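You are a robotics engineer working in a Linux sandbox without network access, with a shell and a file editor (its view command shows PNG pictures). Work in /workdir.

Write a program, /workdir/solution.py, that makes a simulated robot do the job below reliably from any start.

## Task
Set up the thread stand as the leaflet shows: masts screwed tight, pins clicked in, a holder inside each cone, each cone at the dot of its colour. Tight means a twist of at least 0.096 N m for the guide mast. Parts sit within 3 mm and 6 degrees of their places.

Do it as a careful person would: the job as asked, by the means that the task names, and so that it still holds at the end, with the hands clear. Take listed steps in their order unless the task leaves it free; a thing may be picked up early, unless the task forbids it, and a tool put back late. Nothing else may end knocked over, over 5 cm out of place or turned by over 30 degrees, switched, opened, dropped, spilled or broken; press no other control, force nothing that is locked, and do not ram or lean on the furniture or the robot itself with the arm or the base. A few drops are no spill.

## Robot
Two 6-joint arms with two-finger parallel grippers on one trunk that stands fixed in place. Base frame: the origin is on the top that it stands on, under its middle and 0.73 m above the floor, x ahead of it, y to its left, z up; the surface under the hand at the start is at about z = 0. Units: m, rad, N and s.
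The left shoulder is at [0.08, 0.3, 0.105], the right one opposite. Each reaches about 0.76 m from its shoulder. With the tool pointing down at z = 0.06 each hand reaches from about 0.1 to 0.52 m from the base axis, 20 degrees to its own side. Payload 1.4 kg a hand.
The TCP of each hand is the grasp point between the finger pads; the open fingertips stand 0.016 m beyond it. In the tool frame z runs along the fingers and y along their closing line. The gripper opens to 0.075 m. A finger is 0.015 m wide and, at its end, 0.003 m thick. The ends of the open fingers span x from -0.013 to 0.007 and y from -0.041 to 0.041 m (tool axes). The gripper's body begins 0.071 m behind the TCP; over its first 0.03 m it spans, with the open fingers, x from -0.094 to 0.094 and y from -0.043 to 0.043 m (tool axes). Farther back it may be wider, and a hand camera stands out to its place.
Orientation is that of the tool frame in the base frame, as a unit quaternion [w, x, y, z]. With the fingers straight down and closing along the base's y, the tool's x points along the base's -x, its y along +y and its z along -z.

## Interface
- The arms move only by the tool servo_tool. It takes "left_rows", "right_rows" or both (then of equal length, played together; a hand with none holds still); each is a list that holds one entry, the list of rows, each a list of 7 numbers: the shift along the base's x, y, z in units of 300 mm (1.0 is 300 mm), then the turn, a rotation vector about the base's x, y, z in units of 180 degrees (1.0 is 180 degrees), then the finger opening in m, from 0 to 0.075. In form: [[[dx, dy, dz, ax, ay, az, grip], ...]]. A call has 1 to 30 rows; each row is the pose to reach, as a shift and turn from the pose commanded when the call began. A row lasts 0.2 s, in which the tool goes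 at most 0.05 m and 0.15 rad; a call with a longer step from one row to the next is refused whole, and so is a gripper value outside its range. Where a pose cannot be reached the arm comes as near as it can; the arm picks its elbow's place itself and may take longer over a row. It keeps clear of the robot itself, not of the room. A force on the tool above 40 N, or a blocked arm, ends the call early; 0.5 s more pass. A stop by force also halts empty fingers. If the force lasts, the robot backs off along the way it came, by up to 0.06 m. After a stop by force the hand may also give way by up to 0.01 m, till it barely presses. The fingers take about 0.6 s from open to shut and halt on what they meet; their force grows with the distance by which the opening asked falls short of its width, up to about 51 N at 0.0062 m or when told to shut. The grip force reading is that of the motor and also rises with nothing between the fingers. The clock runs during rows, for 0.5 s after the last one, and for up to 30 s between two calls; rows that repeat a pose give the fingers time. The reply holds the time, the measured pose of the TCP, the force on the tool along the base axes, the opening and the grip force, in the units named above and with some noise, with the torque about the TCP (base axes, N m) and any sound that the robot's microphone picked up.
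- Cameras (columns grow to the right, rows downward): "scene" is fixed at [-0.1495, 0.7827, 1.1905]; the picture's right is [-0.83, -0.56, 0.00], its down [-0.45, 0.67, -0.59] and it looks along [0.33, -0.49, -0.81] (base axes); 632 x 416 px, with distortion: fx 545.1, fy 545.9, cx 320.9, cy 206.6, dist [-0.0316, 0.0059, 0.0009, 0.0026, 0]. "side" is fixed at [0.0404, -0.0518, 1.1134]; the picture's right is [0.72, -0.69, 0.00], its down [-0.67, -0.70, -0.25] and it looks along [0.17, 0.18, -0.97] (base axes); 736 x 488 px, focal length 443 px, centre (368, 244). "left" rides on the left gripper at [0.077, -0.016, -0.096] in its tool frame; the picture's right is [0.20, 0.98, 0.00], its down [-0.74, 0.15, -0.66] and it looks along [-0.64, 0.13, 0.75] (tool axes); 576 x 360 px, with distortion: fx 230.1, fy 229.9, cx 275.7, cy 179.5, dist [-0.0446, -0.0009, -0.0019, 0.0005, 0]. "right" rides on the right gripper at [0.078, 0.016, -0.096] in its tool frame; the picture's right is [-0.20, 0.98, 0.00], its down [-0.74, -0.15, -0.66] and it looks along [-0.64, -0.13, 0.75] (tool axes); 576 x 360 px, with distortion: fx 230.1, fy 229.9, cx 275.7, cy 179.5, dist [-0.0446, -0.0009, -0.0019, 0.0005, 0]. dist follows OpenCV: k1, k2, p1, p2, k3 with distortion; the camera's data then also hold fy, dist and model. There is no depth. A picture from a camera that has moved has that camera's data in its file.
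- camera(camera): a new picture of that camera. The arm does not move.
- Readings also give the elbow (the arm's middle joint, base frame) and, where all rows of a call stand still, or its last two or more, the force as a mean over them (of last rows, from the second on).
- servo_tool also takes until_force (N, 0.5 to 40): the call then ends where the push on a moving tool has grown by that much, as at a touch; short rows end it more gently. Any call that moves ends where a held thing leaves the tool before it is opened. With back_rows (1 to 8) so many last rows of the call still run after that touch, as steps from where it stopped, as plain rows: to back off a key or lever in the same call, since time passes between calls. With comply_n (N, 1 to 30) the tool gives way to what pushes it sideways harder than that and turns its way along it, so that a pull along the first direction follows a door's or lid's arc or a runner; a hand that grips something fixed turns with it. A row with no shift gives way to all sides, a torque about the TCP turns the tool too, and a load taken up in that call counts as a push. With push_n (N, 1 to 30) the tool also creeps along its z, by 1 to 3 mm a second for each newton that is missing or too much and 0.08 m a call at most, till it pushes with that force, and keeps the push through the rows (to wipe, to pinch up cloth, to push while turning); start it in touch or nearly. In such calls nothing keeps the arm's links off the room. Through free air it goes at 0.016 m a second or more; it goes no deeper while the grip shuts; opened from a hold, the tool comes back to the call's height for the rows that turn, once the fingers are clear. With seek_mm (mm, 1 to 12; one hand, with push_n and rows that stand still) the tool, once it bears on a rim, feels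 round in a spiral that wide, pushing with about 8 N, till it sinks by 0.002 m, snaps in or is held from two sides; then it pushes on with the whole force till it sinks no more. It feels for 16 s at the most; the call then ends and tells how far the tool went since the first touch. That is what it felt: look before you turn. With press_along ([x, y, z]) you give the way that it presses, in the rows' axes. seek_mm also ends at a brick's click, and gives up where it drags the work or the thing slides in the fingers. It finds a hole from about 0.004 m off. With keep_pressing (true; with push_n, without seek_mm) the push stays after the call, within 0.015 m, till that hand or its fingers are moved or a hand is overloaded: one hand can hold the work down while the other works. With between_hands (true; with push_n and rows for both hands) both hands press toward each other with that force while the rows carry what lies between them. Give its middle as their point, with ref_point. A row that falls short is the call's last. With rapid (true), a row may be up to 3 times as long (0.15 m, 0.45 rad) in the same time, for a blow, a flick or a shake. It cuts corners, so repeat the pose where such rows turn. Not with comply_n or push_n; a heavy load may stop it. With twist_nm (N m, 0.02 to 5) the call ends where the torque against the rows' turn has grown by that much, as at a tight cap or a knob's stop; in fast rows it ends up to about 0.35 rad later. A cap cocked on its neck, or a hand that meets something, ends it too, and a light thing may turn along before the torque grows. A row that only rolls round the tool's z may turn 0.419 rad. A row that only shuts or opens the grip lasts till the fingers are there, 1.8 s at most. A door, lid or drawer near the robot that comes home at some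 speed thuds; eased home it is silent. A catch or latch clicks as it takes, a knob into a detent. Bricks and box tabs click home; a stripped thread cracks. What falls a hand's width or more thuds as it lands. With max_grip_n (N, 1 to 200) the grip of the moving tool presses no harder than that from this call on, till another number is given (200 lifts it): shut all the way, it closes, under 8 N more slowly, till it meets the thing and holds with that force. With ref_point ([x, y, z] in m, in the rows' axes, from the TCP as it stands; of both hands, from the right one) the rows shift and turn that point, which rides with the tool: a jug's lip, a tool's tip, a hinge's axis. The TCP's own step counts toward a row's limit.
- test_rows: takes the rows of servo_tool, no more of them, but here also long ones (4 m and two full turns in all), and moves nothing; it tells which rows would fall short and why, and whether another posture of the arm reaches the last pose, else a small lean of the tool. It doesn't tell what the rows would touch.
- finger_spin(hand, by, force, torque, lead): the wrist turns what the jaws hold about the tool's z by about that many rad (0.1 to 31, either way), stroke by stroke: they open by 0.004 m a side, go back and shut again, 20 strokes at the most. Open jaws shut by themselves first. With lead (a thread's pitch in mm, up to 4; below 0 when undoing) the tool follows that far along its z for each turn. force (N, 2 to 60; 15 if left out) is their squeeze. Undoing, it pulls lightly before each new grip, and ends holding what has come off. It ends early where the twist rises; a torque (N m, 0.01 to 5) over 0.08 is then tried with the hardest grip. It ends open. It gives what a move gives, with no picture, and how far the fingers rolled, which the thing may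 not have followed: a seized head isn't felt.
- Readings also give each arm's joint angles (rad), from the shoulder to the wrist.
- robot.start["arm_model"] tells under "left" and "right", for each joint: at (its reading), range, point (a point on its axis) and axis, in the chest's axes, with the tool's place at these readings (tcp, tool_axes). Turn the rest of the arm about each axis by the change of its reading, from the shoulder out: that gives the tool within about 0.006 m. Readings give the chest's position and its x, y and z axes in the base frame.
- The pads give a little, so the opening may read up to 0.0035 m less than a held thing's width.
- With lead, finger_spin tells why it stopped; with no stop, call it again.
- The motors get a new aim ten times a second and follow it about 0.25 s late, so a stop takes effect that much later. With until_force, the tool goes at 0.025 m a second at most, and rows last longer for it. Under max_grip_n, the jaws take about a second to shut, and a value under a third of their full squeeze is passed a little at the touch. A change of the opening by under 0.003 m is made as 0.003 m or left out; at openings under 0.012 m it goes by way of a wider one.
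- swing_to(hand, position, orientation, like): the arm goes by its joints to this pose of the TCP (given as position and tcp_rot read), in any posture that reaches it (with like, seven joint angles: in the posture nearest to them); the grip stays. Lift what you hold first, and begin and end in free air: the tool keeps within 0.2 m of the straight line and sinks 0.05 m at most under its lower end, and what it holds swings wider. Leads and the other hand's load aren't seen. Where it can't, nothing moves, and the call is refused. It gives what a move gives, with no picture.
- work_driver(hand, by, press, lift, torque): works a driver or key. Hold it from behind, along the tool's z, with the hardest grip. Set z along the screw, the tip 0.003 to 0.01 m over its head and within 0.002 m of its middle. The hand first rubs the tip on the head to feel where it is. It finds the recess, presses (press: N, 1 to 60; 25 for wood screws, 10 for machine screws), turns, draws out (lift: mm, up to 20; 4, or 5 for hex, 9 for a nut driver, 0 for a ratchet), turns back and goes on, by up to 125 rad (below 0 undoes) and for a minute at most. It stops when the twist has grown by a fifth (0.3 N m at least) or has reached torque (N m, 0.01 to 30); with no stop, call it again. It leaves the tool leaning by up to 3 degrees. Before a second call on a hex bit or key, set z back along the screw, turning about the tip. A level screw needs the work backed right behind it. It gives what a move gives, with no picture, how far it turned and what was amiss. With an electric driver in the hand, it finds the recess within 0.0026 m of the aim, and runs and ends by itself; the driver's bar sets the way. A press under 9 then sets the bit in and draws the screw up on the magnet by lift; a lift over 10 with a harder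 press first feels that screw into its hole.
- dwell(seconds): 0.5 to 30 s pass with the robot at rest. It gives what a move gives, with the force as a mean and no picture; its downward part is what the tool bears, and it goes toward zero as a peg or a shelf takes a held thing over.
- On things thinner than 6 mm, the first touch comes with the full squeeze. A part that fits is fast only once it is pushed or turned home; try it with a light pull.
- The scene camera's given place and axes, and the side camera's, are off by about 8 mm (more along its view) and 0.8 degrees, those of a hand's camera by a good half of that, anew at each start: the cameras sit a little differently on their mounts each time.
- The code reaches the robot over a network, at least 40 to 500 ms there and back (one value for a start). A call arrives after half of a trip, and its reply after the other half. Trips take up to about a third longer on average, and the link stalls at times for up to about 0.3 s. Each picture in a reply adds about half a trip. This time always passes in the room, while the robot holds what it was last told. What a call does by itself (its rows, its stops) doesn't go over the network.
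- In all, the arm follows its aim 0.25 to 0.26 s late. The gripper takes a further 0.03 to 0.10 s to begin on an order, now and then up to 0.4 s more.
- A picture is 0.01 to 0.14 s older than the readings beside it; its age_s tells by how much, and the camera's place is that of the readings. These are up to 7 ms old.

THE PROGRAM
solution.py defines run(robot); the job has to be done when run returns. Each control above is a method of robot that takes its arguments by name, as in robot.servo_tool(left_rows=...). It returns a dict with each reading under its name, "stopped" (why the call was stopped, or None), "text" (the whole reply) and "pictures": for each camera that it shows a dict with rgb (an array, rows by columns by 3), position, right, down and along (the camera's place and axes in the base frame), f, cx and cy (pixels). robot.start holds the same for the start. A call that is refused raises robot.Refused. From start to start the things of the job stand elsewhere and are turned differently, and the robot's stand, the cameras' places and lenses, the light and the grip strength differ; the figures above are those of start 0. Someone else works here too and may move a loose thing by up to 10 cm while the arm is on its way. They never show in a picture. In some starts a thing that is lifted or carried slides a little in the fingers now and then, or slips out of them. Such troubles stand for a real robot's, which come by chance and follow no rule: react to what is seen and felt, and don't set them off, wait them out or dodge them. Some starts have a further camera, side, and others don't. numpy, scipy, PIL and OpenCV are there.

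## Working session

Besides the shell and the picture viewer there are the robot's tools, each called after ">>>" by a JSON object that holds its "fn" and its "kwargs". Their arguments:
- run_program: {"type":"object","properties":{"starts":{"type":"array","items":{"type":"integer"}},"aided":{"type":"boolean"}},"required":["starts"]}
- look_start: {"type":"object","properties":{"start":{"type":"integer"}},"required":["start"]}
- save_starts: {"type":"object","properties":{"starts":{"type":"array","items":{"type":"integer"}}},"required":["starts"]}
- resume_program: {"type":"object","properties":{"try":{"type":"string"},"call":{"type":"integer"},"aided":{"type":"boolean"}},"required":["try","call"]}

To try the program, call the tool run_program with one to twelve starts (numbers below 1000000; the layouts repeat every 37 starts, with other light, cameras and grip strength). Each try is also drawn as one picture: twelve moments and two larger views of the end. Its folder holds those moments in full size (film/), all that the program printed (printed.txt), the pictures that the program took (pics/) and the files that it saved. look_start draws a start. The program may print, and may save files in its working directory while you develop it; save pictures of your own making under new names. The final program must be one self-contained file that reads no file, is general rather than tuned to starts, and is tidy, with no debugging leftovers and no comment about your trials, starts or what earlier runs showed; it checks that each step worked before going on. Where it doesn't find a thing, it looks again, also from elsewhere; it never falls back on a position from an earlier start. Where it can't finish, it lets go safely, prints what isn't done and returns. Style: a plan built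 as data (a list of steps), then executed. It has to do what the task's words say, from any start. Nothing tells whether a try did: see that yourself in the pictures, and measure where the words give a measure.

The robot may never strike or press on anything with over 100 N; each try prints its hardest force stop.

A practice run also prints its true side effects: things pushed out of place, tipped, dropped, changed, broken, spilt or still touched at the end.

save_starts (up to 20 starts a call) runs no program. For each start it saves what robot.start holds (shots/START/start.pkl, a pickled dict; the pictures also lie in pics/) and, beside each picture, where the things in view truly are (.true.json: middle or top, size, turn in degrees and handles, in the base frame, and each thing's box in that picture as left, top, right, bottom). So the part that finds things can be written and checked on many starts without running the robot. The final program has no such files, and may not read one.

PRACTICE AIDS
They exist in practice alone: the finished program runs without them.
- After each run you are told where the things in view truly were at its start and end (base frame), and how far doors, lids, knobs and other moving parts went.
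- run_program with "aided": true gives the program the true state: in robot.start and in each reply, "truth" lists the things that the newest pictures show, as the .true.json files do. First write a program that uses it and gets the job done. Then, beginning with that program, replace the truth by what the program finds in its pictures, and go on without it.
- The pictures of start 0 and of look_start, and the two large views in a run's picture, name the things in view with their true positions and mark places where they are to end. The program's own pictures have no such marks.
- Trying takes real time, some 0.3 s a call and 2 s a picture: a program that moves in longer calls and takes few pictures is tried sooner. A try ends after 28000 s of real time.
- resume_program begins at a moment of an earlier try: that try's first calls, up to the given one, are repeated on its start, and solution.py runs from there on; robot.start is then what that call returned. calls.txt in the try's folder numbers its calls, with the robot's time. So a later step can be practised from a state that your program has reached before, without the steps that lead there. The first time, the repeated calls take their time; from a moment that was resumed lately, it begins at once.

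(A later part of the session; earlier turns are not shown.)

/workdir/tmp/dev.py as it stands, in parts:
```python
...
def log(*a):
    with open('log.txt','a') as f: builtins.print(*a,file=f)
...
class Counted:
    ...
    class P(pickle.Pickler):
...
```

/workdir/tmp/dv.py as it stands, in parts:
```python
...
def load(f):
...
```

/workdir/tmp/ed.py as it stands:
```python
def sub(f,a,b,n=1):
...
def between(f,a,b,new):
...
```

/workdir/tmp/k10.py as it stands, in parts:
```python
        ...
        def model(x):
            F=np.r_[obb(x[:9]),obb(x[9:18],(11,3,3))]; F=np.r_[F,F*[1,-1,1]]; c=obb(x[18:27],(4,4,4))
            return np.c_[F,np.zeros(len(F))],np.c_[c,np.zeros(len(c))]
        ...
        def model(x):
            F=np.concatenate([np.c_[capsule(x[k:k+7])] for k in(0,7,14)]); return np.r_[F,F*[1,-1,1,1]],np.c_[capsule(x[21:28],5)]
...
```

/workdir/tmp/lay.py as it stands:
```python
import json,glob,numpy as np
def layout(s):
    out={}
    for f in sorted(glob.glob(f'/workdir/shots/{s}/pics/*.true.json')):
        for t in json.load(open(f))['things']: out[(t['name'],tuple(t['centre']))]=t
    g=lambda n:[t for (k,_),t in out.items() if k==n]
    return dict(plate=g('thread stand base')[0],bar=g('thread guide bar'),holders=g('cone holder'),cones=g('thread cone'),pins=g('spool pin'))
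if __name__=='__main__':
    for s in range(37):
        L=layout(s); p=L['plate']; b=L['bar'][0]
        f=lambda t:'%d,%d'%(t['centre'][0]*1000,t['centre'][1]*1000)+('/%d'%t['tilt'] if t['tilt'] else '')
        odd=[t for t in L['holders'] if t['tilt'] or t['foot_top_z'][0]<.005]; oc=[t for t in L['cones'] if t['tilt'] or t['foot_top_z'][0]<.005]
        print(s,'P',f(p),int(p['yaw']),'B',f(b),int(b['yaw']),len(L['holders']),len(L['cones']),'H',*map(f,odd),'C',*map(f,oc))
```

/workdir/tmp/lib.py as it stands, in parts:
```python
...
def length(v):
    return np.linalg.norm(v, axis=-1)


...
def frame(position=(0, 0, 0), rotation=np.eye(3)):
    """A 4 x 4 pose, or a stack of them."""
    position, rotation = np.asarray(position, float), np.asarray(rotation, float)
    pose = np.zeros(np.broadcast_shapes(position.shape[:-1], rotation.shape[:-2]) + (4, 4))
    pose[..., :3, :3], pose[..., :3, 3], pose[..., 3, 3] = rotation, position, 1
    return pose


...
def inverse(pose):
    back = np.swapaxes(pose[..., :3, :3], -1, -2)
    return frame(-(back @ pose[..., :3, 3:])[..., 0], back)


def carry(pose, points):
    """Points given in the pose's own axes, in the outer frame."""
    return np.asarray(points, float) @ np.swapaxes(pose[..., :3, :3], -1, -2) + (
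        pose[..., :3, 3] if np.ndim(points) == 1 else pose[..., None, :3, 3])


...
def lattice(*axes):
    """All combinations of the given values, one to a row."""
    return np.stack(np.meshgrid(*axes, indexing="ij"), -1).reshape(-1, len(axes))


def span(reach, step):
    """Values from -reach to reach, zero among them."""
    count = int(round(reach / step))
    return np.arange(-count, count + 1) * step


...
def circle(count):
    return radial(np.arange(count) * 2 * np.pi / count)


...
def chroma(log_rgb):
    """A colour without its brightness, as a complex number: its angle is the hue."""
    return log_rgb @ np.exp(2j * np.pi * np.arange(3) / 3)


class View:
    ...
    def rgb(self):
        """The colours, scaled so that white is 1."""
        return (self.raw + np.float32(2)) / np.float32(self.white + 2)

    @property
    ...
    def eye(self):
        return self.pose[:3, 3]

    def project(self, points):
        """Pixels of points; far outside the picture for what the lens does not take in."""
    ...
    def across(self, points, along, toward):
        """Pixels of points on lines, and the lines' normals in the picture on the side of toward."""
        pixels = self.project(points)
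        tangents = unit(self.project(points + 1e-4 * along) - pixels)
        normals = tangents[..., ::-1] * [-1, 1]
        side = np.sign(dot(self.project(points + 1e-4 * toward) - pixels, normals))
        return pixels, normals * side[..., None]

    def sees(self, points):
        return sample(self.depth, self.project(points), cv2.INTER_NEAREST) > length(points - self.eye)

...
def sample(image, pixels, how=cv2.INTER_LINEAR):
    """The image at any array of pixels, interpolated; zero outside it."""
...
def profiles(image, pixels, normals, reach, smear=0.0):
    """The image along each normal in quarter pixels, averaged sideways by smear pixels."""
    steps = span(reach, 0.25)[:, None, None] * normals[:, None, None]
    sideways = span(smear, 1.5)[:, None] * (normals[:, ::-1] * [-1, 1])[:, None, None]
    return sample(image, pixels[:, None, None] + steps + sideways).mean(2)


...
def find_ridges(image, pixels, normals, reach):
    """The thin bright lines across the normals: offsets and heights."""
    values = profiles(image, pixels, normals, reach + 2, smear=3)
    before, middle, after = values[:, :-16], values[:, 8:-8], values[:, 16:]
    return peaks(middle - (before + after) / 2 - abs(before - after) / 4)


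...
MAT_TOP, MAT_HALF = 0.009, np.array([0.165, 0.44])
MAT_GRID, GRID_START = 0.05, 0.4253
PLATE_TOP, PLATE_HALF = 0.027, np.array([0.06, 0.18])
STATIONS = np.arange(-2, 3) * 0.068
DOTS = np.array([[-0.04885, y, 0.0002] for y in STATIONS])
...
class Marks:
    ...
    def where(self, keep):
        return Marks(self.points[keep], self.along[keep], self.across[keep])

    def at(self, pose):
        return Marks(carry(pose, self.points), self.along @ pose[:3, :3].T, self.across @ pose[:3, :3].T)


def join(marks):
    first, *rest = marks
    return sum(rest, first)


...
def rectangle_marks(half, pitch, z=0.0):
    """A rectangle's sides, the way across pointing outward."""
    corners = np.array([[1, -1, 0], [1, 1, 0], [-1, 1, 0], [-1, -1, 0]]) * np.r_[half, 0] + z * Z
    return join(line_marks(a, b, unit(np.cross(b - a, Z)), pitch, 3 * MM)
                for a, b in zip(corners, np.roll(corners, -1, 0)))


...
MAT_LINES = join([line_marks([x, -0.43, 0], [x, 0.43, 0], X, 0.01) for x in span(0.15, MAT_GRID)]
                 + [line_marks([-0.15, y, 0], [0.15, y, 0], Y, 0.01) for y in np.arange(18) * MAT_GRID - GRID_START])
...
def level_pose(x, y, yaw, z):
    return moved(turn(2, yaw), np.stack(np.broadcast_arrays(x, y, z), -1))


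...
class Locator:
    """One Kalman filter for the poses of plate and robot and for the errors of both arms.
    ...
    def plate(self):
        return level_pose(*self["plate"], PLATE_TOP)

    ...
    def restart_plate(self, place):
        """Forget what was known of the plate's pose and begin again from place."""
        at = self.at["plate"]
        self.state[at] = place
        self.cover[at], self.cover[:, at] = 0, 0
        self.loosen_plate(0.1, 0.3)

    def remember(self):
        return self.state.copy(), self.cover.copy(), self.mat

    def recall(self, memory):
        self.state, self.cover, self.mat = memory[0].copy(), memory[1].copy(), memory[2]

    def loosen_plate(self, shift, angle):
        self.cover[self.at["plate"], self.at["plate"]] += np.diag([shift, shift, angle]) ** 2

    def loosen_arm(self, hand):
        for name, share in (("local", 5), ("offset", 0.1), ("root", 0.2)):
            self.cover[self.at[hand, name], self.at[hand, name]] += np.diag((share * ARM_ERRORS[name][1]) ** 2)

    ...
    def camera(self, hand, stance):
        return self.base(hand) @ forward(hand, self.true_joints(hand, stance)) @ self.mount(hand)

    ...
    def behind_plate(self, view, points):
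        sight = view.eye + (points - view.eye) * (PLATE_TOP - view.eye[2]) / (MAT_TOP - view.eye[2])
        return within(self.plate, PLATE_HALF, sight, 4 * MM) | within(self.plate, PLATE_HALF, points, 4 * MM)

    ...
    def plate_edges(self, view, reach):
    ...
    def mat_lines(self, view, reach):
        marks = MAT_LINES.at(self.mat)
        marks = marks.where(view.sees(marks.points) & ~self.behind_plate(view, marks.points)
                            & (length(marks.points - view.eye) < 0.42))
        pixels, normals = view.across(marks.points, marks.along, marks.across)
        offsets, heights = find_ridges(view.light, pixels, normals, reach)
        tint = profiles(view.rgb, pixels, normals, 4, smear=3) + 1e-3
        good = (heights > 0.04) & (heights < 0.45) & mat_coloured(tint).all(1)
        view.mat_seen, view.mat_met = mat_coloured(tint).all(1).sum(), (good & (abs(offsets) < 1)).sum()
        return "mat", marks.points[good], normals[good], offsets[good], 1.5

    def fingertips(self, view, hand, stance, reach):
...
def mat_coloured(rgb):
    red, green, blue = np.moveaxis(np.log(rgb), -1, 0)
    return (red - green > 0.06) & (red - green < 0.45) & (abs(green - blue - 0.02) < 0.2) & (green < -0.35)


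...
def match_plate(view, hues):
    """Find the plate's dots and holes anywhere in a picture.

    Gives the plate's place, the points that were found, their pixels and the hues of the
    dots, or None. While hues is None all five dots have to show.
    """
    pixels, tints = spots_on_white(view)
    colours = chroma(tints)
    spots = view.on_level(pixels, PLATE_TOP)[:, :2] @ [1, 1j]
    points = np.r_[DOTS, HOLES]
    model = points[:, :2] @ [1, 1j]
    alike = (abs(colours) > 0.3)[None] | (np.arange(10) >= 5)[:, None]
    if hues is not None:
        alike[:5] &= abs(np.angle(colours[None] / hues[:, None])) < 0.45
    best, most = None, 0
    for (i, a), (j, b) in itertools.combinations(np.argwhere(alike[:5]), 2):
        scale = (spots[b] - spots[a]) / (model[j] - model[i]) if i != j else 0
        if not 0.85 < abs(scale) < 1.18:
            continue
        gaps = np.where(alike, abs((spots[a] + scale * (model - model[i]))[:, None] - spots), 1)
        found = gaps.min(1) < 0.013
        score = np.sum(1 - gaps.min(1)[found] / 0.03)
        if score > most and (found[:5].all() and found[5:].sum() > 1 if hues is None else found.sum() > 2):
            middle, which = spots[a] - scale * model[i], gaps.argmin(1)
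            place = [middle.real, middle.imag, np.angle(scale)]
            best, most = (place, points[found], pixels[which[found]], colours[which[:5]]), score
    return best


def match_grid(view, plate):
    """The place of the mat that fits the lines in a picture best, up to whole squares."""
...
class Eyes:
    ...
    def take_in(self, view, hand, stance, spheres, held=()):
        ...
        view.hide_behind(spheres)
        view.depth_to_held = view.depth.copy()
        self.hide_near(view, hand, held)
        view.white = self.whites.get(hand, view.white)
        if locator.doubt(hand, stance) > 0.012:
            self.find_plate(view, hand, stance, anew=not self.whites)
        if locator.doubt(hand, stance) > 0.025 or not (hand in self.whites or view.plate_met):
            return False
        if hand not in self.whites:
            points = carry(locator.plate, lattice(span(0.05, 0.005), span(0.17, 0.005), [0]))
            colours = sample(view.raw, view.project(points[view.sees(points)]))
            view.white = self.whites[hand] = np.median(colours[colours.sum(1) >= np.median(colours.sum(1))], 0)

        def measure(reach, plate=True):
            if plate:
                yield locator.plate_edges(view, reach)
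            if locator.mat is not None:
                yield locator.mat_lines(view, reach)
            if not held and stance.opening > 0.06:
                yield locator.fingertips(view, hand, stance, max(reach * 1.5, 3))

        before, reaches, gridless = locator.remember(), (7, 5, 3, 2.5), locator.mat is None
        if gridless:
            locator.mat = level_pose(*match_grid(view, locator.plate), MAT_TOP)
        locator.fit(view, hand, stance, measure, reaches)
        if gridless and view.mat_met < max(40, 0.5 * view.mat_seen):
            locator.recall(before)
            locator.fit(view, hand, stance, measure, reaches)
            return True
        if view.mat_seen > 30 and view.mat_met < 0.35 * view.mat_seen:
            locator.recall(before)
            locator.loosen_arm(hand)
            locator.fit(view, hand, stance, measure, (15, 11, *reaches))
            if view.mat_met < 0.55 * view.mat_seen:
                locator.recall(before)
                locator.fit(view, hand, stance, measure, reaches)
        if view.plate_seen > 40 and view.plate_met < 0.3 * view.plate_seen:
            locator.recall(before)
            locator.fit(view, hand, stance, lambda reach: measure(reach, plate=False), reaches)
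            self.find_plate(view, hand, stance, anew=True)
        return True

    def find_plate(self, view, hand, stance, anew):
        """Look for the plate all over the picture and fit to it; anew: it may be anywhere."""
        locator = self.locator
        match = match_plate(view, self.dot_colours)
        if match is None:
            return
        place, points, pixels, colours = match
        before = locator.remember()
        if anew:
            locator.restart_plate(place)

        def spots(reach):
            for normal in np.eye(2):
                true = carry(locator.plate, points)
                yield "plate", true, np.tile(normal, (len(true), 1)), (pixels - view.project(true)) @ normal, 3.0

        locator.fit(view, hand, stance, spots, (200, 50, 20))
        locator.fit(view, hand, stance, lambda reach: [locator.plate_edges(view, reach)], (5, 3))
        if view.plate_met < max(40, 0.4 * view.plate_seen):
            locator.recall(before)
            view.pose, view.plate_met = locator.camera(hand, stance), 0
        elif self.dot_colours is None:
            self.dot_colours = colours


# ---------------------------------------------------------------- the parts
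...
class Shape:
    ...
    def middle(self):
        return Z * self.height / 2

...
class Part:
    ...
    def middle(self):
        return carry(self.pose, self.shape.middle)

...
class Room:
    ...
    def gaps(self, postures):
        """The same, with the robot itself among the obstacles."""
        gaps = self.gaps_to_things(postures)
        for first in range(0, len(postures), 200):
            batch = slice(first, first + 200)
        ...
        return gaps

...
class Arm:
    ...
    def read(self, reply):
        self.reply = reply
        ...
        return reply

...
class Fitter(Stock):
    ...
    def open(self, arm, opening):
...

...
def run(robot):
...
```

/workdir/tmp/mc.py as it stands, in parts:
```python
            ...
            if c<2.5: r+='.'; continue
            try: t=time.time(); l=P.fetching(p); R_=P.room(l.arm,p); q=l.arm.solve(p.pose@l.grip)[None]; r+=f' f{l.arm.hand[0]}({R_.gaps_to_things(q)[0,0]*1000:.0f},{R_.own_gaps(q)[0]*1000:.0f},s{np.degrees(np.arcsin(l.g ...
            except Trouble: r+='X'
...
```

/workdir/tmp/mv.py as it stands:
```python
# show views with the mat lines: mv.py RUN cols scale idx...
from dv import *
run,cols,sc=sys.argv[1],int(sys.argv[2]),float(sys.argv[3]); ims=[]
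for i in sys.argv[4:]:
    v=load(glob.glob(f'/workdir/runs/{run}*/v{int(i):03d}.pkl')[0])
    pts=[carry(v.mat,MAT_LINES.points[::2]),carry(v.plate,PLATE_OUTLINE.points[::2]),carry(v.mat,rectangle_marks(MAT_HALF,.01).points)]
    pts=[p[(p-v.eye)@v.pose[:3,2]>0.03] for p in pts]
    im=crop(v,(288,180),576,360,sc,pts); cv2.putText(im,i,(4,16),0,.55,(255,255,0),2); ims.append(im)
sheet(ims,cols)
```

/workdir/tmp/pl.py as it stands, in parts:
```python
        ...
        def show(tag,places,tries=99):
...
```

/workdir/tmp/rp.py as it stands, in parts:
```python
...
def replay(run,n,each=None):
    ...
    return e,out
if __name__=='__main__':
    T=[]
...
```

```bash
cd /workdir && cat src/g_arm.py; sed -n 1,200p tmp/dev.py
```

```text
# ---------------------------------------------------------------- moving an arm

FRICTION_LAG = np.array([5, 12, 14, 12, 10, 11]) * 1e-3
STIFFNESS = np.array([80, 80, 80, 10, 10, 5])
ROW_SHIFT, ROW_TURN = 0.045, 0.14


def blend(start, end, parts):
    """Poses at these parts of the straight way from start to end."""
    return nudge(start, twist(start, end) * np.asarray(parts)[:, None])


class Arm:
    """One arm, moved in terms of where its hand truly is."""

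    def __init__(self, robot, hand, eyes):
        self.robot, self.hand, self.eyes, self.locator = robot, hand, eyes, eyes.locator
        self.stance = Stance(posture(hand, read_pose(robot.start, hand)), np.zeros(6))
        self.aim, self.aim_known = self.stance.q, False
        self.lags, self.lags_seen = np.tile(FRICTION_LAG, (2, 1)), np.zeros((2, 6))
        self.grip, self.bias, self.load_at = OPEN, np.zeros(6), 0 * Z
        self.rest, self.held, self.in_hand = self.stance.q, None, None
        self.way_out, self.clear_level, self.width, self.heard_click = None, None, OPEN, False
        self.mishaps = []
        self.read(robot.start)

    @property
    def joints(self):
        return self.locator.true_joints(self.hand, self.stance)

    @property
    def tool(self):
        return self.tool_at(self.joints)

    def tool_at(self, joints):
        return self.locator.base(self.hand) @ forward(self.hand, joints)

    def solve(self, tools):
        return posture(self.hand, inverse(self.locator.base(self.hand)) @ tools)

    def counted(self, joints):
        """What the motors count in these postures."""
        return joints - self.locator.joint_error(self.hand, Stance(joints, np.zeros(6), self.stance.load))

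    def room(self, joints):
        """How far postures are from the limits, both truly and as the motors count."""
        return np.minimum(joint_room(joints), joint_room(self.counted(joints)))

    def lag(self, heading):
        """By how much each joint trails its aim when it goes that way."""
        return heading * np.where(heading > 0, *self.lags)

    def learn_lag(self, travelled):
        """Note how far the joints that have just moved freely were left behind."""
        behind = (self.aim - self.bias - self.stance.q) * np.sign(travelled)
        telling = (np.outer([1, -1], travelled) > 0.012) & (abs(behind - FRICTION_LAG) < 0.018)
        self.lags_seen += telling
        self.lags += telling * (behind - self.lags) / np.minimum(self.lags_seen + 2, 10)

    def take(self, part, in_hand):
        """Note what the hand holds, and its pose in the tool's frame."""
        self.held, self.in_hand, self.width = part, in_hand, self.stance.opening
        self.stance.load, self.load_at = (part.shape.mass, carry(in_hand, part.shape.middle)) if part else (0.0, 0 * Z)

    def has_hold(self):
        return self.stance.opening > self.held.shape.frusta[:, 2].min() * 0.8

    def check_hold(self):
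        """Bring the pose of what is held up to date. A tapered part that slides lets the fingers close further."""
        part = self.held
        if not part:
            return
        if "left the tool" in self.reply["text"]:
            self.hold(4)
        if self.has_hold() and part.shape in (HOLDER, CONE):
            slide = part.shape.level_of(self.stance.opening) - part.shape.level_of(self.width)
            if slide > 2 * MM:
                self.take(part, self.in_hand @ frame(-slide * Z))
        part.pose = self.tool @ self.in_hand
        if not self.has_hold():
            raise Trouble(f"the {part.shape.name} has slipped out of the fingers")

    def read(self, reply):
        self.reply = reply
        self.heard_click |= any("heard" in line and ("snap" in line or "click" in line) for line in reply["text"].splitlines())
        self.stance.opening = reply[self.hand + "_grip_width"]
        self.note(read_pose(reply, self.hand))
        return reply

    def note(self, pose):
        """Take in the tool's pose as the motors count it."""
        q = posture(self.hand, pose)
        pull = (self.aim - self.bias if self.aim_known else 2 * q - self.stance.q) - q
        self.stance.q, self.stance.heading = q, np.where(abs(pull) > 0.003, np.sign(pull), self.stance.heading)
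        if not self.aim_known:
            self.aim = q + self.bias + self.lag(self.stance.heading)

    def rows(self, start, poses):
        rows = np.c_[twist(start, poses) / ([0.3] * 3 + [np.pi] * 3), np.full(len(poses), self.grip)]
        return {self.hand + "_rows": [rows.tolist()]}

    def send(self, aims, grip=None, **options):
        """Command these joint angles as rows, as many calls as it takes."""
        self.grip = self.grip if grip is None else float(np.clip(grip, 0, OPEN))
        poses, stride = [forward(self.hand, self.aim)], 3 if options.get("rapid") else 1
        for pose in forward(self.hand, aims):
            step = twist(poses[-1], pose)
            count = int(max(length(step[:3]) / ROW_SHIFT, length(step[3:]) / ROW_TURN) / stride) + 1
            poses.extend(blend(poses[-1], pose, np.arange(1, count + 1) / count))
        for first in range(0, len(poses) - 1, 30):
            part = np.array(poses[first + 1:first + 31])
            try:
                reply = self.robot.servo_tool(**self.rows(poses[first], part), **options)
            except self.robot.Refused as refusal:
                raise Trouble(f"the {self.hand} arm refused a move: {refusal}") from None
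            self.aim = posture(self.hand, part[-1])
            short = bool(reply["stopped"]) or "out of reach" in reply["text"]
            if short or {"push_n", "comply_n"} & set(options):
                self.aim_known = False
            self.read(reply)
            if short:
                break
        return self.reply

    def hold(self, rows, grip=None, **options):
        return self.send(np.tile(self.aim, (rows, 1)), grip, **options)

    def anchor(self):
        """Command the present pose outright, so that it is known what later rows start from."""
        if self.aim_known:
            return
        pose = forward(self.hand, self.aim)
        *xyz, w = Rotation.from_matrix(pose[:3, :3]).as_quat().tolist()
        try:
            reply = self.robot.swing_to(hand=self.hand, position=pose[:3, 3].tolist(), orientation=[w, *xyz],
                                        like=list(self.reply[self.hand + "_joint angles"]))
        except self.robot.Refused:
            return
        self.aim_known = not reply["stopped"]
        self.read(reply)

    def strain(self, joints, force, point):
        """How far the soft joints have to be led for a point of the hand to exert a force."""
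        frames = self.locator.links(self.hand, joints)
        levers = joint_twists(frames, carry(frames[..., 6, :, :], point))[..., :3, :]
        return (np.asarray(force, float)[..., None] * levers).sum(-2) / STIFFNESS

    def aims(self, path, force=0 * Z, point=0 * Z):
        """What to command for true postures while point pushes with force, and how much of that is due to loads.

        Each joint is led by the lag that friction gives it and by what the load bends it.
        """
        here, heading = self.joints, self.stance.heading
        lead, aims = np.clip(self.aim - self.bias - self.stance.q, -1.8 * FRICTION_LAG, 1.8 * FRICTION_LAG), []
        for joints in path:
            going = abs(joints - here) > 0.0015
            way = np.where(going, np.sign(joints - here), heading)
            lead = np.where(going, self.lag(way), lead)
            here, heading = np.where(going, joints, here), way
            stance = Stance(joints - self.locator.joint_error(self.hand, self.stance), heading, self.stance.load)
            aims.append(joints - self.locator.joint_error(self.hand, stance) + lead)
        bias = self.strain(path, Z * 9.81 * self.stance.load, self.load_at) + self.strain(path, force, point)
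        return np.clip(aims + bias, LOWEST, HIGHEST), bias

    def may_follow(self, path):
        """Whether the robot, which keeps the hand off its own body, would let it go through these postures."""
        try:
            reply = self.robot.test_rows(**self.rows(forward(self.hand, self.aim), forward(self.hand, self.aims(path)[0])))
        except self.robot.Refused:
            return True
        return "would meet" not in reply["text"] or "other arm" in reply["text"]

    def follow(self, path, rest=0, free=False, force=0 * Z, point=0 * Z, **options):
        """Go through true postures, a row each, while point pushes with force.

        rest: rows of standing still at the end. free: nothing is touched on the way.
        """
        if not joint_room(np.asarray(path)).min() > -0.6:
            raise Trouble(f"the {self.hand} hand cannot reach that far")
        aims, bias = self.aims(path, force, point)
        start, self.bias = self.stance.q, bias[-1]
        reply = self.send(np.r_[aims, np.tile(aims[-1], (rest, 1))], **options)
        if free and self.aim_known:
            self.learn_lag(self.stance.q - start)
        return reply

    def glide(self, goal, pace=0.012, **options):
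        """Take the hand straight to a pose, by pace metres a row."""
        step = twist(self.tool, goal)
        count = int(max(length(step[:3]) / pace, length(step[3:]) / 0.08)) + 1
        path = self.solve(blend(self.tool, goal, np.arange(1, count + 1) / count))
        if joint_room(path).min() < -0.1:
            raise Trouble(f"the {self.hand} hand cannot reach that far")
        return self.follow(path, **options)

    def miss(self, goal, point):
        """By how much a point of the hand is off its goal; a tilt counts as 3 cm a radian."""
        shift = (carry(self.tool, point) - carry(goal, point)) * [1, 1, 0.6]
        return np.hypot(length(shift), 0.03 * length(twist(self.tool, goal)[3:]))

    def settle(self, goal, tolerance, point=np.zeros(3), tries=6):
        """Nudge the joints until a point of the hand is within tolerance of its place at goal, unless it is held up far off."""
        for _ in range(tries):
            if not tolerance < self.miss(goal, point) < 0.012:
                break
            frames = self.locator.links(self.hand, self.joints)
            levers = joint_twists(frames, carry(frames[6], point)) * np.c_[[1, 1, 0.6, 0.03, 0.03, 0.03]]
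            wanted = levers @ (self.solve(goal) - self.joints)
            options = []
            for chosen in itertools.product((0, 1), repeat=6):
                step = np.linalg.lstsq(np.r_[levers * chosen, 0.01 * np.eye(6)], np.r_[wanted, np.zeros(6)], rcond=None)[0]
                jerk = length(levers.T) * chosen * np.where(step * self.stance.heading > 0, 0.002, 0.003)
                if any(chosen):
                    options.append((length(levers @ step - wanted) ** 2 + jerk @ jerk, step.tolist()))
            step = np.array(min(options)[1])
            behind = (self.aim - self.bias - self.stance.q) * np.sign(step)
            lead = np.where(behind > 0.6 * abs(self.lag(np.sign(step))), behind * np.sign(step), self.lag(np.sign(step)))
            self.send([np.where(abs(step) > 1e-4, self.stance.q + self.bias + step + lead, self.aim)] * 2)
        return self.miss(goal, point)


import pickle,time,sys,resource
np.set_printoptions(precision=1,suppress=True,linewidth=200)
rad=np.radians
import builtins
def log(*a):
    with open('log.txt','a') as f: builtins.print(*a,file=f)
NV=[0]
_look=Scout.look
def look(s,arm):
    t=time.process_time(); d=s.locator.doubt(arm.hand,arm.stance); n=len(s.views); v=_look(s,arm); lo=s.locator
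    pickle.dump(dict(raw=v.raw.astype(np.uint8),depth=v.depth.astype(np.float16),focal=v.focal,centre=v.centre,dist=v.dist,pose=v.pose,tool=v.pose@inverse(lo.mount(arm.hand)),hand=arm.hand,plate=lo.plate,mat=lo.mat,white=s.eyes.whites.get(arm.hand),opening=arm.stance.opening,t=arm.reply['t'],ok=v in s.views,dots=s.eyes.dot_colours,stance=dict(arm.stance.__dict__),parts=[(p.shape.name,p.pose,p.colour) for p in s.world.parts],held=arm.held and (arm.held.shape.name,arm.in_hand,arm.held.colour)),open(f'v{NV[0]:03d}.pkl','wb'))
    log(f'  v{NV[0]} {arm.hand[0]} t{arm.reply["t"]:.0f} eye',np.round(v.eye*1000).astype(int),f'doubt {d*1000:.0f}>{lo.doubt(arm.hand,arm.stance)*1000:.1f} plate {v.plate_met}/{v.plate_seen} mat {v.mat_met}/{v.mat_seen}','' if v in s.views else 'UNPOSED'); NV[0]+=1
    try: truths(s,arm)
    except Exception as e: log('   truth?',repr(e))
    return v
Scout.look=look
TP=[None]
def truths(s,arm):
    T=getattr(RB[0],'truth',None) or []; T=T['things'] if isinstance(T,dict) else T
    for t in T:
        if t['name']=='thread stand base': TP[0]=level_pose(*t['centre'][:2],rad(t['yaw']+90),PLATE_TOP)
    if TP[0] is None or not arm.held: return
    m=carry(inverse(s.locator.plate),carry(arm.tool@arm.in_hand,arm.held.shape.middle))
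    near=[(t['name'].split()[-1],mm(carry(inverse(TP[0]),np.array(t['centre']))),t['tilt']) for t in T if t['name']!='thread stand base']
    log('      truth: held believed',mm(m),*[f'{n}{np.round(c)}t{tl}' for n,c,tl in near if length(c[:2]-mm(m)[:2])<25])
def words(r): return [l for l in r['text'].split('\n') if l and not l.startswith(('t:','left_','right_','chest')) and 'joints allow' not in l and 'stops so far' not in l]
_read=Arm.read
def read(s,r):
    w=words(r) if r is not s.robot.start else 0
    if w or r['stopped']: log('    !',s.hand[0],r['t'],r['stopped'],w)
    return _read(s,r)
Arm.read=read

# ---- tracing and checkpoints
import os,traceback
def mm(v): return np.round(np.asarray(v)*1000,1)
def pstr(p): return f'{p.shape.name}{mm(p.foot)} ax{np.round(p.axis*100)}'+('' if p.colour is None else f' hue{np.degrees(np.angle(p.colour)):.0f}')+f' s{p.sureness:.2f}'
class Counted:
    def __init__(s,robot): s.r=robot; s.n=0; s.start=robot.start; s.Refused=robot.Refused; s.t=0
    def __getattr__(s,name):
        f=getattr(s.r,name)
        def g(**k):
            s.n+=1; r=f(**k); s.t=r.get('t',s.t); s.truth=r.get('truth'); return r
        return g
IDS={sh.name:sh for sh in(MAST,PIN,HOLDER,CONE,BAR,RACK)}; IDS.update({f'{sh.name}{i}':p for sh in SEATS for i,p in enumerate(SEATS[sh])}); RIDS={id(v):k for k,v in IDS.items()}
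def save(job,name,extra):
    class P(pickle.Pickler):
        def persistent_id(s,o):
            if isinstance(o,Counted): return 'robot'
            if isinstance(o,View): return ('view',{k:(v.astype(np.float16) if k=='depth' else v) for k,v in o.__dict__.items() if k in('raw','depth','focal','centre','dist','pose')},o.white)
            if isinstance(o,type) and o.__name__ in CLS: return ('cls',o.__name__)
            return RIDS.get(id(o))
    with open(name,'wb') as f: P(f).dump((job,extra))
CLS=[k for k,v in list(globals().items()) if isinstance(v,type) and v.__module__==View.__module__]
def restore(name,robot):
    class U(pickle.Unpickler):
        def persistent_load(s,k):
            if k=='robot': return robot
            if isinstance(k,tuple) and k[0]=='cls': return globals()[k[1]]
            if isinstance(k,tuple):
                v=View.__new__(View); v.__dict__.update(k[1]); v.depth=v.depth.astype(np.float32); v.white=k[2]; return v
            return IDS[k]
    return U(open(name,'rb')).load()
RB=[None]
def wrap(cls,name,before=None,after=None):
    f=getattr(cls,name)
    def g(s,*a,**k):
        if before: log(f'  [{RB[0].n} t{RB[0].t:.0f}] {name}',before(s,*a,**k))
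        t=time.process_time(); r=f(s,*a,**k)
        if after: log(f'    {name} ->',after(s,r,*a,**k),f'({time.process_time()-t:.1f}s)')
        return r
    setattr(cls,name,g)
def lean(g): return round(float(np.degrees(np.arctan2(-g[2,0],-g[2,2]))))
def tw(a,b):
    d=twist(a,b); return f'{mm(d[:3])} {np.round(np.degrees(d[3:]),1)}'
def hstr(arm): 
    h=arm.in_hand; ax=h[:3,0 if arm.held.shape is BAR else 2]
    return f'foot{mm(h[:3,3])} ax{np.round(ax*100,1)} w{arm.stance.opening*1000:.1f}'
exec(open('/workdir/tmp/trace.py').read())
CFG=eval(open('/workdir/tmp/cfg.txt').read())
def run(robot):
    robot=RB[0]=Counted(robot); first=0; t0=time.time()
    if CFG.get('resume'):
        job,(first,robot.n,NV[0])=restore('/workdir/runs/'+CFG['resume'],robot)
        for a in job.arms.values():
            if 'lag' in a.__dict__: a.lags=np.tile(a.__dict__.pop('lag'),(2,1))*.85; a.lags_seen=np.zeros((2,6))
            for k,v in dict(clear_level=None).items(): a.__dict__.setdefault(k,v)
        job.finder.world=job.world
    else: job=Job(robot)
    undone=[]
    said=set()
    def pr(*a):
        if sys.exc_info()[0] not in(None,Trouble): log(traceback.format_exc()); a=(*a,'EXC',repr(sys.exc_info()[1])[:100])
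        log('!!!',*a); k=str(a).split(': ')[-1]
        if k not in said and len(said)<8 or a[0]=='undone': said.add(k); builtins.print(f't{robot.t:.0f}',*a)
    globals()['print']=pr
    if CFG.get('exp'):
        exec(open('/workdir/tmp/'+CFG['exp']).read(),globals()); return experiment(job)
    for i,step in list(enumerate(PLAN))[first:CFG.get('last',99)]:
        log(f'== {i} {step.words} call {robot.n} t{robot.t:.0f} real {time.time()-t0:.0f} cpu {time.process_time():.0f} mem {resource.getrusage(0).ru_maxrss//1024}')
        if i and CFG.get('save',1): save(job,f'ck{i:02d}_{robot.n}.pkl',(i,robot.n,NV[0]))
        try: ok=job.carry_out(step)
        except Exception: pr('CRASH'); return
        if not ok:
            undone.append(step.words)
            if CFG.get('halt',1): break
        if i==0:
            for p in job.world.parts: log('   part',pstr(p))
    log(f'== end call {robot.n} t{robot.t:.0f} real {time.time()-t0:.0f}')
    for p in job.world.parts: log('   part',pstr(p))
    pr('undone',undone,'calls',robot.n,'real',round(time.time()-t0))
```

```bash
cd /workdir && cat > tmp/a_.py <<'E'
from dv import *
np.set_printoptions(precision=2)
for r in sorted(glob.glob('/workdir/runs/039_start*'))+sorted(glob.glob('/workdir/runs/038_start*'))[:4]:
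    fs=sorted(glob.glob(r+'/v*.pkl'))[12:100:3]; D={}
    for f in fs:
        v=load(f)
        if v.mat is None: continue
        lo=Locator({}); lo.mat=v.mat; lo.state[:3]=[*v.plate[:2,3],np.arctan2(v.plate[1,0],v.plate[0,0])]
        for k,off in enumerate((0,.01,.005)):
            marks=MAT_LINES.at(v.mat@frame([off,off,0])); marks=marks.where(v.sees(marks.points)&~lo.behind_plate(v,marks.points)&(length(marks.points-v.eye)<.42))
            if len(marks.points)<5: continue
            px,n=v.across(marks.points,marks.along,marks.across); o,h=find_ridges(v.light,px,n,2.5); ok=mat_coloured(profiles(v.rgb,px,n,4,smear=3)+1e-3).all(1)
            d=length(marks.points-v.eye)
            for near in(0,1):
                m=ok&((d<.2)==near); D.setdefault((v.hand[0],near,k),[]).extend((h*(abs(o)<1))[m])
    s=r[-3:]
    for h in'lr':
        for near in(0,1):
            s+=f' |{h}{"far" if not near else "near"} '+' '.join(f'{np.median(D[h,near,k]):.2f}/{np.mean(np.array(D[h,near,k])>.04):.2f}' for k in range(3) if len(D.get((h,near,k),[])))
    print(s)
E
python3 tmp/a_.py
```

```text
185 |lfar 0.08/0.66 0.00/0.17 0.00/0.05 |lnear 0.23/0.84 0.04/0.58 0.00/0.05 |rfar 0.08/0.69 0.01/0.05 0.00/0.01 |rnear 0.14/0.63 0.01/0.17 0.00/0.00
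190 |lfar 0.09/0.86 0.01/0.05 0.00/0.01 |lnear 0.17/0.90 0.02/0.17 0.00/0.00 |rfar 0.12/0.88 0.02/0.18 0.00/0.03 |rnear 0.18/0.97 0.03/0.35 0.00/0.02
193 |lfar 0.05/0.56 0.00/0.03 0.00/0.02 |lnear 0.00/0.38 0.00/0.07 0.00/0.00 |rfar 0.06/0.81 0.01/0.04 0.00/0.00 |rnear 
194 |lfar 0.13/0.88 0.02/0.18 0.00/0.02 |lnear 0.20/1.00 0.03/0.32 0.00/0.00 |rfar 0.13/0.94 0.02/0.11 0.00/0.00 |rnear 0.21/0.99 0.03/0.36 0.00/0.00
200 |lfar 0.11/0.90 0.02/0.12 0.00/0.02 |lnear 0.23/0.99 0.02/0.32 0.00/0.00 |rfar 0.11/0.90 0.01/0.06 0.00/0.01 |rnear 0.17/0.82 0.02/0.16 0.00/0.00
204 |lfar 0.08/0.84 0.01/0.05 0.00/0.01 |lnear 0.13/0.94 0.02/0.11 0.00/0.02 |rfar 0.10/0.89 0.01/0.14 0.00/0.02 |rnear 0.18/1.00 0.03/0.38 0.00/0.03
211 |lfar 0.13/0.89 0.02/0.21 0.00/0.03 |lnear 0.16/0.60 0.01/0.27 0.00/0.00 |rfar 0.06/0.69 0.00/0.06 0.00/0.01 |rnear 0.11/0.90 0.02/0.10 0.00/0.01
215 |lfar 0.09/0.92 0.01/0.02 0.00/0.00 |lnear  |rfar 0.10/0.89 0.01/0.04 0.00/0.01 |rnear 0.17/0.99 0.03/0.20 0.00/0.00
116 |lfar 0.12/0.89 0.01/0.06 0.00/0.00 |lnear 0.19/0.95 0.03/0.25 0.00/0.00 |rfar 0.11/0.89 0.02/0.06 0.00/0.01 |rnear 0.17/0.89 0.03/0.21 0.00/0.00
120 |lfar 0.10/0.83 0.01/0.10 0.00/0.02 |lnear 0.18/0.99 0.03/0.32 0.00/0.04 |rfar 0.12/0.93 0.02/0.10 0.00/0.01 |rnear 0.20/1.00 0.03/0.36 0.00/0.01
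141 |lfar 0.12/0.98 0.02/0.07 0.00/0.00 |lnear  |rfar 0.15/0.93 0.02/0.23 0.00/0.02 |rnear 0.24/0.94 0.03/0.43 0.00/0.03
148 |lfar 0.12/0.90 0.01/0.03 0.00/0.00 |lnear 0.17/0.97 0.02/0.13 0.00/0.00 |rfar 0.13/0.90 0.02/0.15 0.00/0.01 |rnear 0.22/0.94 0.04/0.39 0.00/0.00
```

```bash
cd /workdir && cp tmp/lib.py tmp/lib_old.py && cp -r src tmp/src_bak13 && cat > tmp/p_.py <<'E'
from ed import *
sub('c_view','''        """The colours, scaled so that white is 1."""
        return (self.raw + np.float32(2)) / np.float32(self.white + 2)
''','''        """The colours, scaled so that white is 1. What is too bright for the camera counts as white."""
        rgb = (self.raw + np.float32(2)) / np.float32(self.white + 2)
        glaring = self.raw > 252
        rgb[glaring] = np.maximum.reduce(cv2.split(rgb))[glaring.nonzero()[:2]]
        return rgb
''')
sub('d_model','''MAT_GRID, GRID_START = 0.05, 0.4253
''','''MAT_GRID, GRID_START, MAT_TINT = 0.05, 0.4253, np.exp([0.145, 0, -0.085])
''')
sub('d_model','''        good = (heights > 0.04) & (heights < 0.45) & mat_coloured(tint).all(1)
''','''        bold = heights > np.clip(0.011 / length(marks.points - view.eye), 0.04, 0.075)
        good = bold & (heights < 0.45) & mat_coloured(tint).all(1)
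''')
sub('d_model','''    Gives the plate's place, the points that were found, their pixels and the hues of the
    dots, or None. While hues is None all five dots have to show.
''','''    Gives the plate's place, the points that were found and their pixels, or None.
    While the hues of the dots are None, all five of them have to show.
''')
sub('d_model','''            middle, which = spots[a] - scale * model[i], gaps.argmin(1)
            place = [middle.real, middle.imag, np.angle(scale)]
            best, most = (place, points[found], pixels[which[found]], colours[which[:5]]), score
''','''            middle = spots[a] - scale * model[i]
            best, most = ([middle.real, middle.imag, np.angle(scale)], points[found], pixels[gaps.argmin(1)[found]]), score
''')
between('d_model','''        if hand not in self.whites:
            points = carry''','''    def find_plate(''','''        if hand not in self.whites:
            self.learn_colours(view, hand)
        self.align(view, hand, stance, fingers=not held and stance.opening > 0.06)
        return True

    def learn_colours(self, view, hand):
        """Take the plate for white; if it is too bright for the camera, the mat round it tells what white is."""
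        def colours(image, points):
            points = carry(self.locator.plate, points)
            return sample(image, view.project(points[view.sees(points)]))

        plate = colours(view.raw, lattice(span(0.05, 0.005), span(0.17, 0.005), [0]))
        white = np.median(plate[plate.sum(1) >= np.median(plate.sum(1))], 0)
        if white.max() > 250:
            tint = np.median(colours(view.raw, rectangle_marks(PLATE_HALF + 0.025, 0.005, MAT_TOP - PLATE_TOP).points), 0)
            white = tint / MAT_TINT * (white * MAT_TINT / tint).max()
        view.white = self.whites[hand] = white
        if self.dot_colours is None:
            spots = sample(view.rgb, view.project(carry(self.locator.plate, DOTS)))
            grounds = [np.median(colours(view.rgb, middle + 0.0095 * circle(16)), 0) for middle in DOTS]
            self.dot_colours = chroma(np.log(spots / grounds))

    def align(self, view, hand, stance, fingers):
        """Fit the locator to the lines in a picture. If they don't agree, try what else may be the case."""
        locator = self.locator

        def fit(*wide, plate=True):
            def measure(reach):
                if plate:
                    yield locator.plate_edges(view, reach)
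                if locator.mat is not None:
                    yield locator.mat_lines(view, reach)
                if fingers:
                    yield locator.fingertips(view, hand, stance, np.clip(reach * 1.5, 3, 11))

            locator.fit(view, hand, stance, measure, (*wide, 7, 5, 3, 2.5))

        def arm_astray():
            locator.loosen_arm(hand)
            fit(*() if self.find_plate(view, hand, stance, anew=False) else (15, 11))

        def plate_shifted():
            locator.loosen_plate(0.015, 0.03)
            self.find_plate(view, hand, stance, anew=False)
            fit(15, 11)

        def plate_moved():
            fit(plate=False)
            if view.mat_met > max(60, 0.6 * view.mat_seen):
                self.find_plate(view, hand, stance, anew=True)
            fit()

        before, outcomes = locator.remember(), []
        if locator.mat is None:
            locator.mat = level_pose(*match_grid(view, locator.plate), MAT_TOP)
            fit()
            if view.mat_met < max(40, 0.5 * view.mat_seen):
                locator.recall(before)
                fit()
            return
        for suppose, handicap in ((fit, 0), (arm_astray, 0.3), (plate_shifted, 0.5), (plate_moved, 0.5)):
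            locator.recall(before)
            view.pose = locator.camera(hand, stance)
            suppose()
            counts = view.plate_met, view.plate_seen, view.mat_met, view.mat_seen
            outcomes.append(((view.plate_met + view.mat_met - 40 * handicap) / (1 + handicap), locator.remember(), counts))
            agrees = view.plate_met >= 0.4 * view.plate_seen - 6 and view.mat_met >= 0.5 * view.mat_seen - 6
            if agrees or handicap and view.plate_seen < 100:
                break
        _, memory, (view.plate_met, view.plate_seen, view.mat_met, view.mat_seen) = max(outcomes, key=lambda outcome: outcome[0])
        view.supposed = int(np.argmax([outcome[0] for outcome in outcomes])), len(outcomes)
        locator.recall(memory)
        view.pose = locator.camera(hand, stance)

''')
s=open('/workdir/src/d_model.py').read()
i=s.index('    def find_plate(')
s=s[:i]+'''    def find_plate(self, view, hand, stance, anew):
        """Look for the plate all over the picture, fit to it and tell whether it is found. anew: it may be anywhere."""
        locator = self.locator
        match = match_plate(view, self.dot_colours)
        if match is None:
            return False
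        place, points, pixels = match
        before = locator.remember()
        if anew:
            locator.restart_plate(place)

        def spots(reach):
            for normal in np.eye(2):
                true = carry(locator.plate, points)
                yield "plate", true, np.tile(normal, (len(true), 1)), (pixels - view.project(true)) @ normal, 3.0

        locator.fit(view, hand, stance, spots, (200, 50, 20))
        locator.fit(view, hand, stance, lambda reach: [locator.plate_edges(view, reach)], (5, 3))
        if view.plate_met < max(40, 0.4 * view.plate_seen):
            locator.recall(before)
            view.pose, view.plate_met = locator.camera(hand, stance), 0
        return view.plate_met > 0


'''
open('/workdir/src/d_model.py','w').write(s)
E
cd tmp && python3 p_.py && cd .. && cat tmp/ed.py build.sh && grep -n "def find_plate" src/d_model.py && ./build.sh tmp/dev.py && cat > tmp/rq.py <<'E'
# rq.py RUN n [v]: replay, summary of agreement old (log) vs new
from rp import *
def one(run,n,verbose=False):
    old={int(m[0]):tuple(map(int,m[1:])) for m in re.findall(r' v(\d+) [lr] t.*?plate (\d+)/(\d+) mat (\d+)/(\d+)',open(glob.glob(f'/workdir/runs/{run}*/log.txt')[0]).read())}
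    N=[];O=[];S=[];P=[]
    def each(i,v,e):
        N.append((v.plate_met,v.plate_seen,v.mat_met,v.mat_seen)); O.append(old[i]); s=getattr(v,'supposed',(0,1))
        if s[0]: S.append(f'{i}{v.hand[0]}:H{s[0]}')
        if e.locator.mat is not None: P.append((carry(inverse(e.locator.mat),e.locator.plate[:3,3])[:2]+.025)%.05-.025)
        if verbose: print(i,v.hand[0],O[-1],N[-1],s,np.round(length(v.eye-v.was[:3,3])*1000,1))
    t=time.time(); e,V=replay(run,n,each); N,O=np.array(N),np.array(O)
    bad=lambda A:int(((A[:,0]<.4*A[:,1]-6)|(A[:,2]<.5*A[:,3]-6)).sum())
    print(run[-12:],len(N),'old',O.sum(0),bad(O),'new',N.sum(0),bad(N),' '.join(S),'plate range',np.ptp(P[3:],axis=0)*1000,'hues',np.round(np.degrees(np.angle(e.dot_colours))),np.round(abs(e.dot_colours)*10),f'{time.time()-t:.0f}s',flush=True)
    return e,V
if __name__=='__main__':
    for r in sys.argv[1].split(','): one(r,int(sys.argv[2]),len(sys.argv)>3)
E
cd tmp && (OMP_NUM_THREADS=1 python3 rq.py 039_start185,039_start211,039_start190,039_start204 150 > /tmp/o1 2>&1 & OMP_NUM_THREADS=1 python3 rq.py 039_start193,039_start215,039_start200,039_start194 150 > /tmp/o2 2>&1; wait; cat /tmp/o1 /tmp/o2)
```

```text
def sub(f,a,b,n=1):
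    f='/workdir/'+(f if '.' in f else 'src/'+f+'.py'); s=open(f).read(); assert s.count(a)>=1,(f,a); assert n==0 or s.count(a)==n,(f,a,s.count(a)); open(f,'w').write(s.replace(a,b))
def between(f,a,b,new):
    f='/workdir/'+(f if '.' in f else 'src/'+f+'.py'); s=open(f).read(); i=s.index(a); j=s.index(b,i) if b else len(s); open(f,'w').write(s[:i]+new+s[j:])
#!/bin/bash
# usage: build.sh [extra dev file]
cd /workdir; cat src/[a-z]_*.py > tmp/lib.py; cat tmp/lib.py "$@" | sed -e :a -e '/^\n*$/{$d;N;ba' -e '}' > solution.py
508:    def find_plate(self, view, hand, stance, anew):
039_start185 150 old [12430 13630 17011 21666] 15 new [12545 13619 19123 21566] 0 9l:H1 plate range [0.6 0.8] hues [ -85.   -3. -142.  142.   52.] [ 5. 10.  8.  5. 12.] 24s
039_start211 150 old [ 8017  9599 17462 20535] 12 new [ 8025  9596 17576 20504] 7 12l:H1 87l:H1 90l:H1 107l:H1 plate range [0.6 0.6] hues [ -84.    0. -141.  135.   53.] [ 6. 10.  8.  5. 12.] 27s
039_start190 132 old [ 8441  9832 16964 18883] 4 new [ 8442  9833 16902 18875] 4 100l:H1 plate range [0.6 0.4] hues [ -85.   -0. -142.  139.   52.] [ 5.  9.  8.  5. 11.] 19s
039_start204 138 old [ 9036 10520 16950 19483] 2 new [ 9029 10513 17033 19580] 2  plate range [0.5 0.5] hues [ -89.   -2. -142.  136.   51.] [5. 9. 7. 4. 8.] 14s
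039_start193 150 old [8979 9816 5437 7619] 9 new [ 9017  9792 17788 20381] 3 133l:H1 plate range [0.7 0.7] hues [ -87.   -0. -143.  139.   57.] [ 6.  9.  9.  5. 10.] 24s
039_start215 150 old [ 9008 10531 16792 18828] 3 new [ 9009 10530 16795 18823] 3 110r:H1 plate range [0.7 0.4] hues [ -82.    2. -143.  142.   52.] [ 5. 10.  8.  5. 11.] 18s
039_start200 135 old [ 9804 11658 18301 19995] 3 new [ 9805 11653 18252 19988] 3  plate range [1.  0.4] hues [ -84.    0. -142.  138.   52.] [ 6. 10.  8.  5. 12.] 14s
039_start194 148 old [ 9541 11528 21092 22522] 5 new [ 9538 11525 21131 22594] 5  plate range [0.6 0.8] hues [ -87.   -2. -141.  141.   51.] [5. 9. 8. 5. 9.] 19s
```

```bash
cd /workdir/tmp && (OMP_NUM_THREADS=1 python3 rq.py 039_start211 200 v > /tmp/o1 2>&1 & OMP_NUM_THREADS=1 python3 rq.py 039_start215,039_start194,039_start190 200 v > /tmp/o2 2>&1; wait); python3 - <<'E'
import re
for f in('/tmp/o1','/tmp/o2'):
    for l in open(f):
        if 'H' in l or 'old' in l: print(l[:60]); continue
        n=list(map(int,re.findall(r'\d+',l.replace('np.int64',''))))
        if n[5]<.4*n[6]-6 or n[7]<.5*n[8]-6 or n[9]: print(l.replace('np.int64','').replace('(','').replace(')','').strip())
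E
```

```text
1 l 268, 268, 7, 83 268, 268, 7, 83 0, 1 0.0
12 l 0, 0, 0, 28 0, 0, 20, 25 1, 2 1.4
35 r 95, 121, 60, 165 97, 121, 50, 165 0, 4 0.4
36 r 101, 135, 45, 146 102, 135, 42, 147 0, 4 0.3
38 r 40, 157, 111, 156 39, 157, 105, 156 0, 4 0.1
40 r 131, 153, 83, 182 131, 153, 82, 181 0, 4 0.2
87 l 0, 0, 26, 42 0, 0, 45, 45 1, 2 1.3
90 l 0, 0, 62, 63 0, 0, 62, 63 1, 2 0.8
107 l 0, 0, 1, 19 0, 0, 16, 17 1, 2 1.6
125 r 102, 199, 38, 95 104, 199, 35, 95 0, 4 0.1
126 r 51, 173, 52, 99 51, 173, 50, 99 0, 4 0.2
039_start211 163 old [ 8793 10709 20161 23398] 12 new [ 8798
0 l 176, 176, 1, 51 176, 176, 1, 51 0, 1 0.0
108 r 5, 33, 18, 83 5, 33, 18, 83 0, 2 0.0
109 r 0, 31, 0, 72 0, 31, 0, 73 0, 2 0.0
110 r 0, 0, 17, 46 0, 0, 43, 43 1, 2 0.8
155 r 12, 69, 36, 63 12, 68, 64, 64 1, 2 1.4
156 r 9, 52, 51, 51 10, 54, 51, 51 0, 2 0.5
039_start215 163 old [ 9682 11592 18861 21062] 5 new [ 9683 
56 r 75, 206, 57, 85 75, 206, 54, 85 0, 4 0.0
58 r 86, 119, 57, 135 86, 119, 56, 135 0, 4 0.0
91 r 0, 121, 140, 165 0, 121, 139, 165 0, 4 0.0
140 l 2, 48, 103, 104 2, 48, 102, 104 0, 2 0.0
141 l 3, 35, 98, 98 3, 35, 91, 98 0, 2 0.0
039_start194 148 old [ 9541 11528 21092 22522] 5 new [ 9538 
0 l 268, 268, 1, 45 268, 268, 1, 45 0, 1 0.0
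95 l 8, 42, 55, 74 8, 42, 49, 70 0, 2 0.0
100 l 0, 1, 43, 58 0, 1, 43, 58 1, 2 0.0
124 l 2, 60, 97, 113 2, 60, 91, 111 0, 2 0.1
125 l 0, 62, 88, 102 0, 62, 75, 101 0, 2 0.2
039_start190 132 old [ 8441  9832 16964 18883] 4 new [ 8442 
```

```bash
cd /workdir && python3 tmp/mv.py 039_start211 3 .9 35 38 125 && cp tmp/m.png tmp/m1.png && python3 tmp/mv.py 039_start215 3 .9 108 109 155 && cp tmp/m.png tmp/m2.png && python3 tmp/mv.py 039_start194 3 .9 56 91 140 && python3 -c "
import cv2,numpy as np
cv2.imwrite('tmp/m.png',np.vstack([cv2.imread('tmp/'+f) for f in('m1.png','m2.png','m.png')]))"
```

```text
(no output)
```

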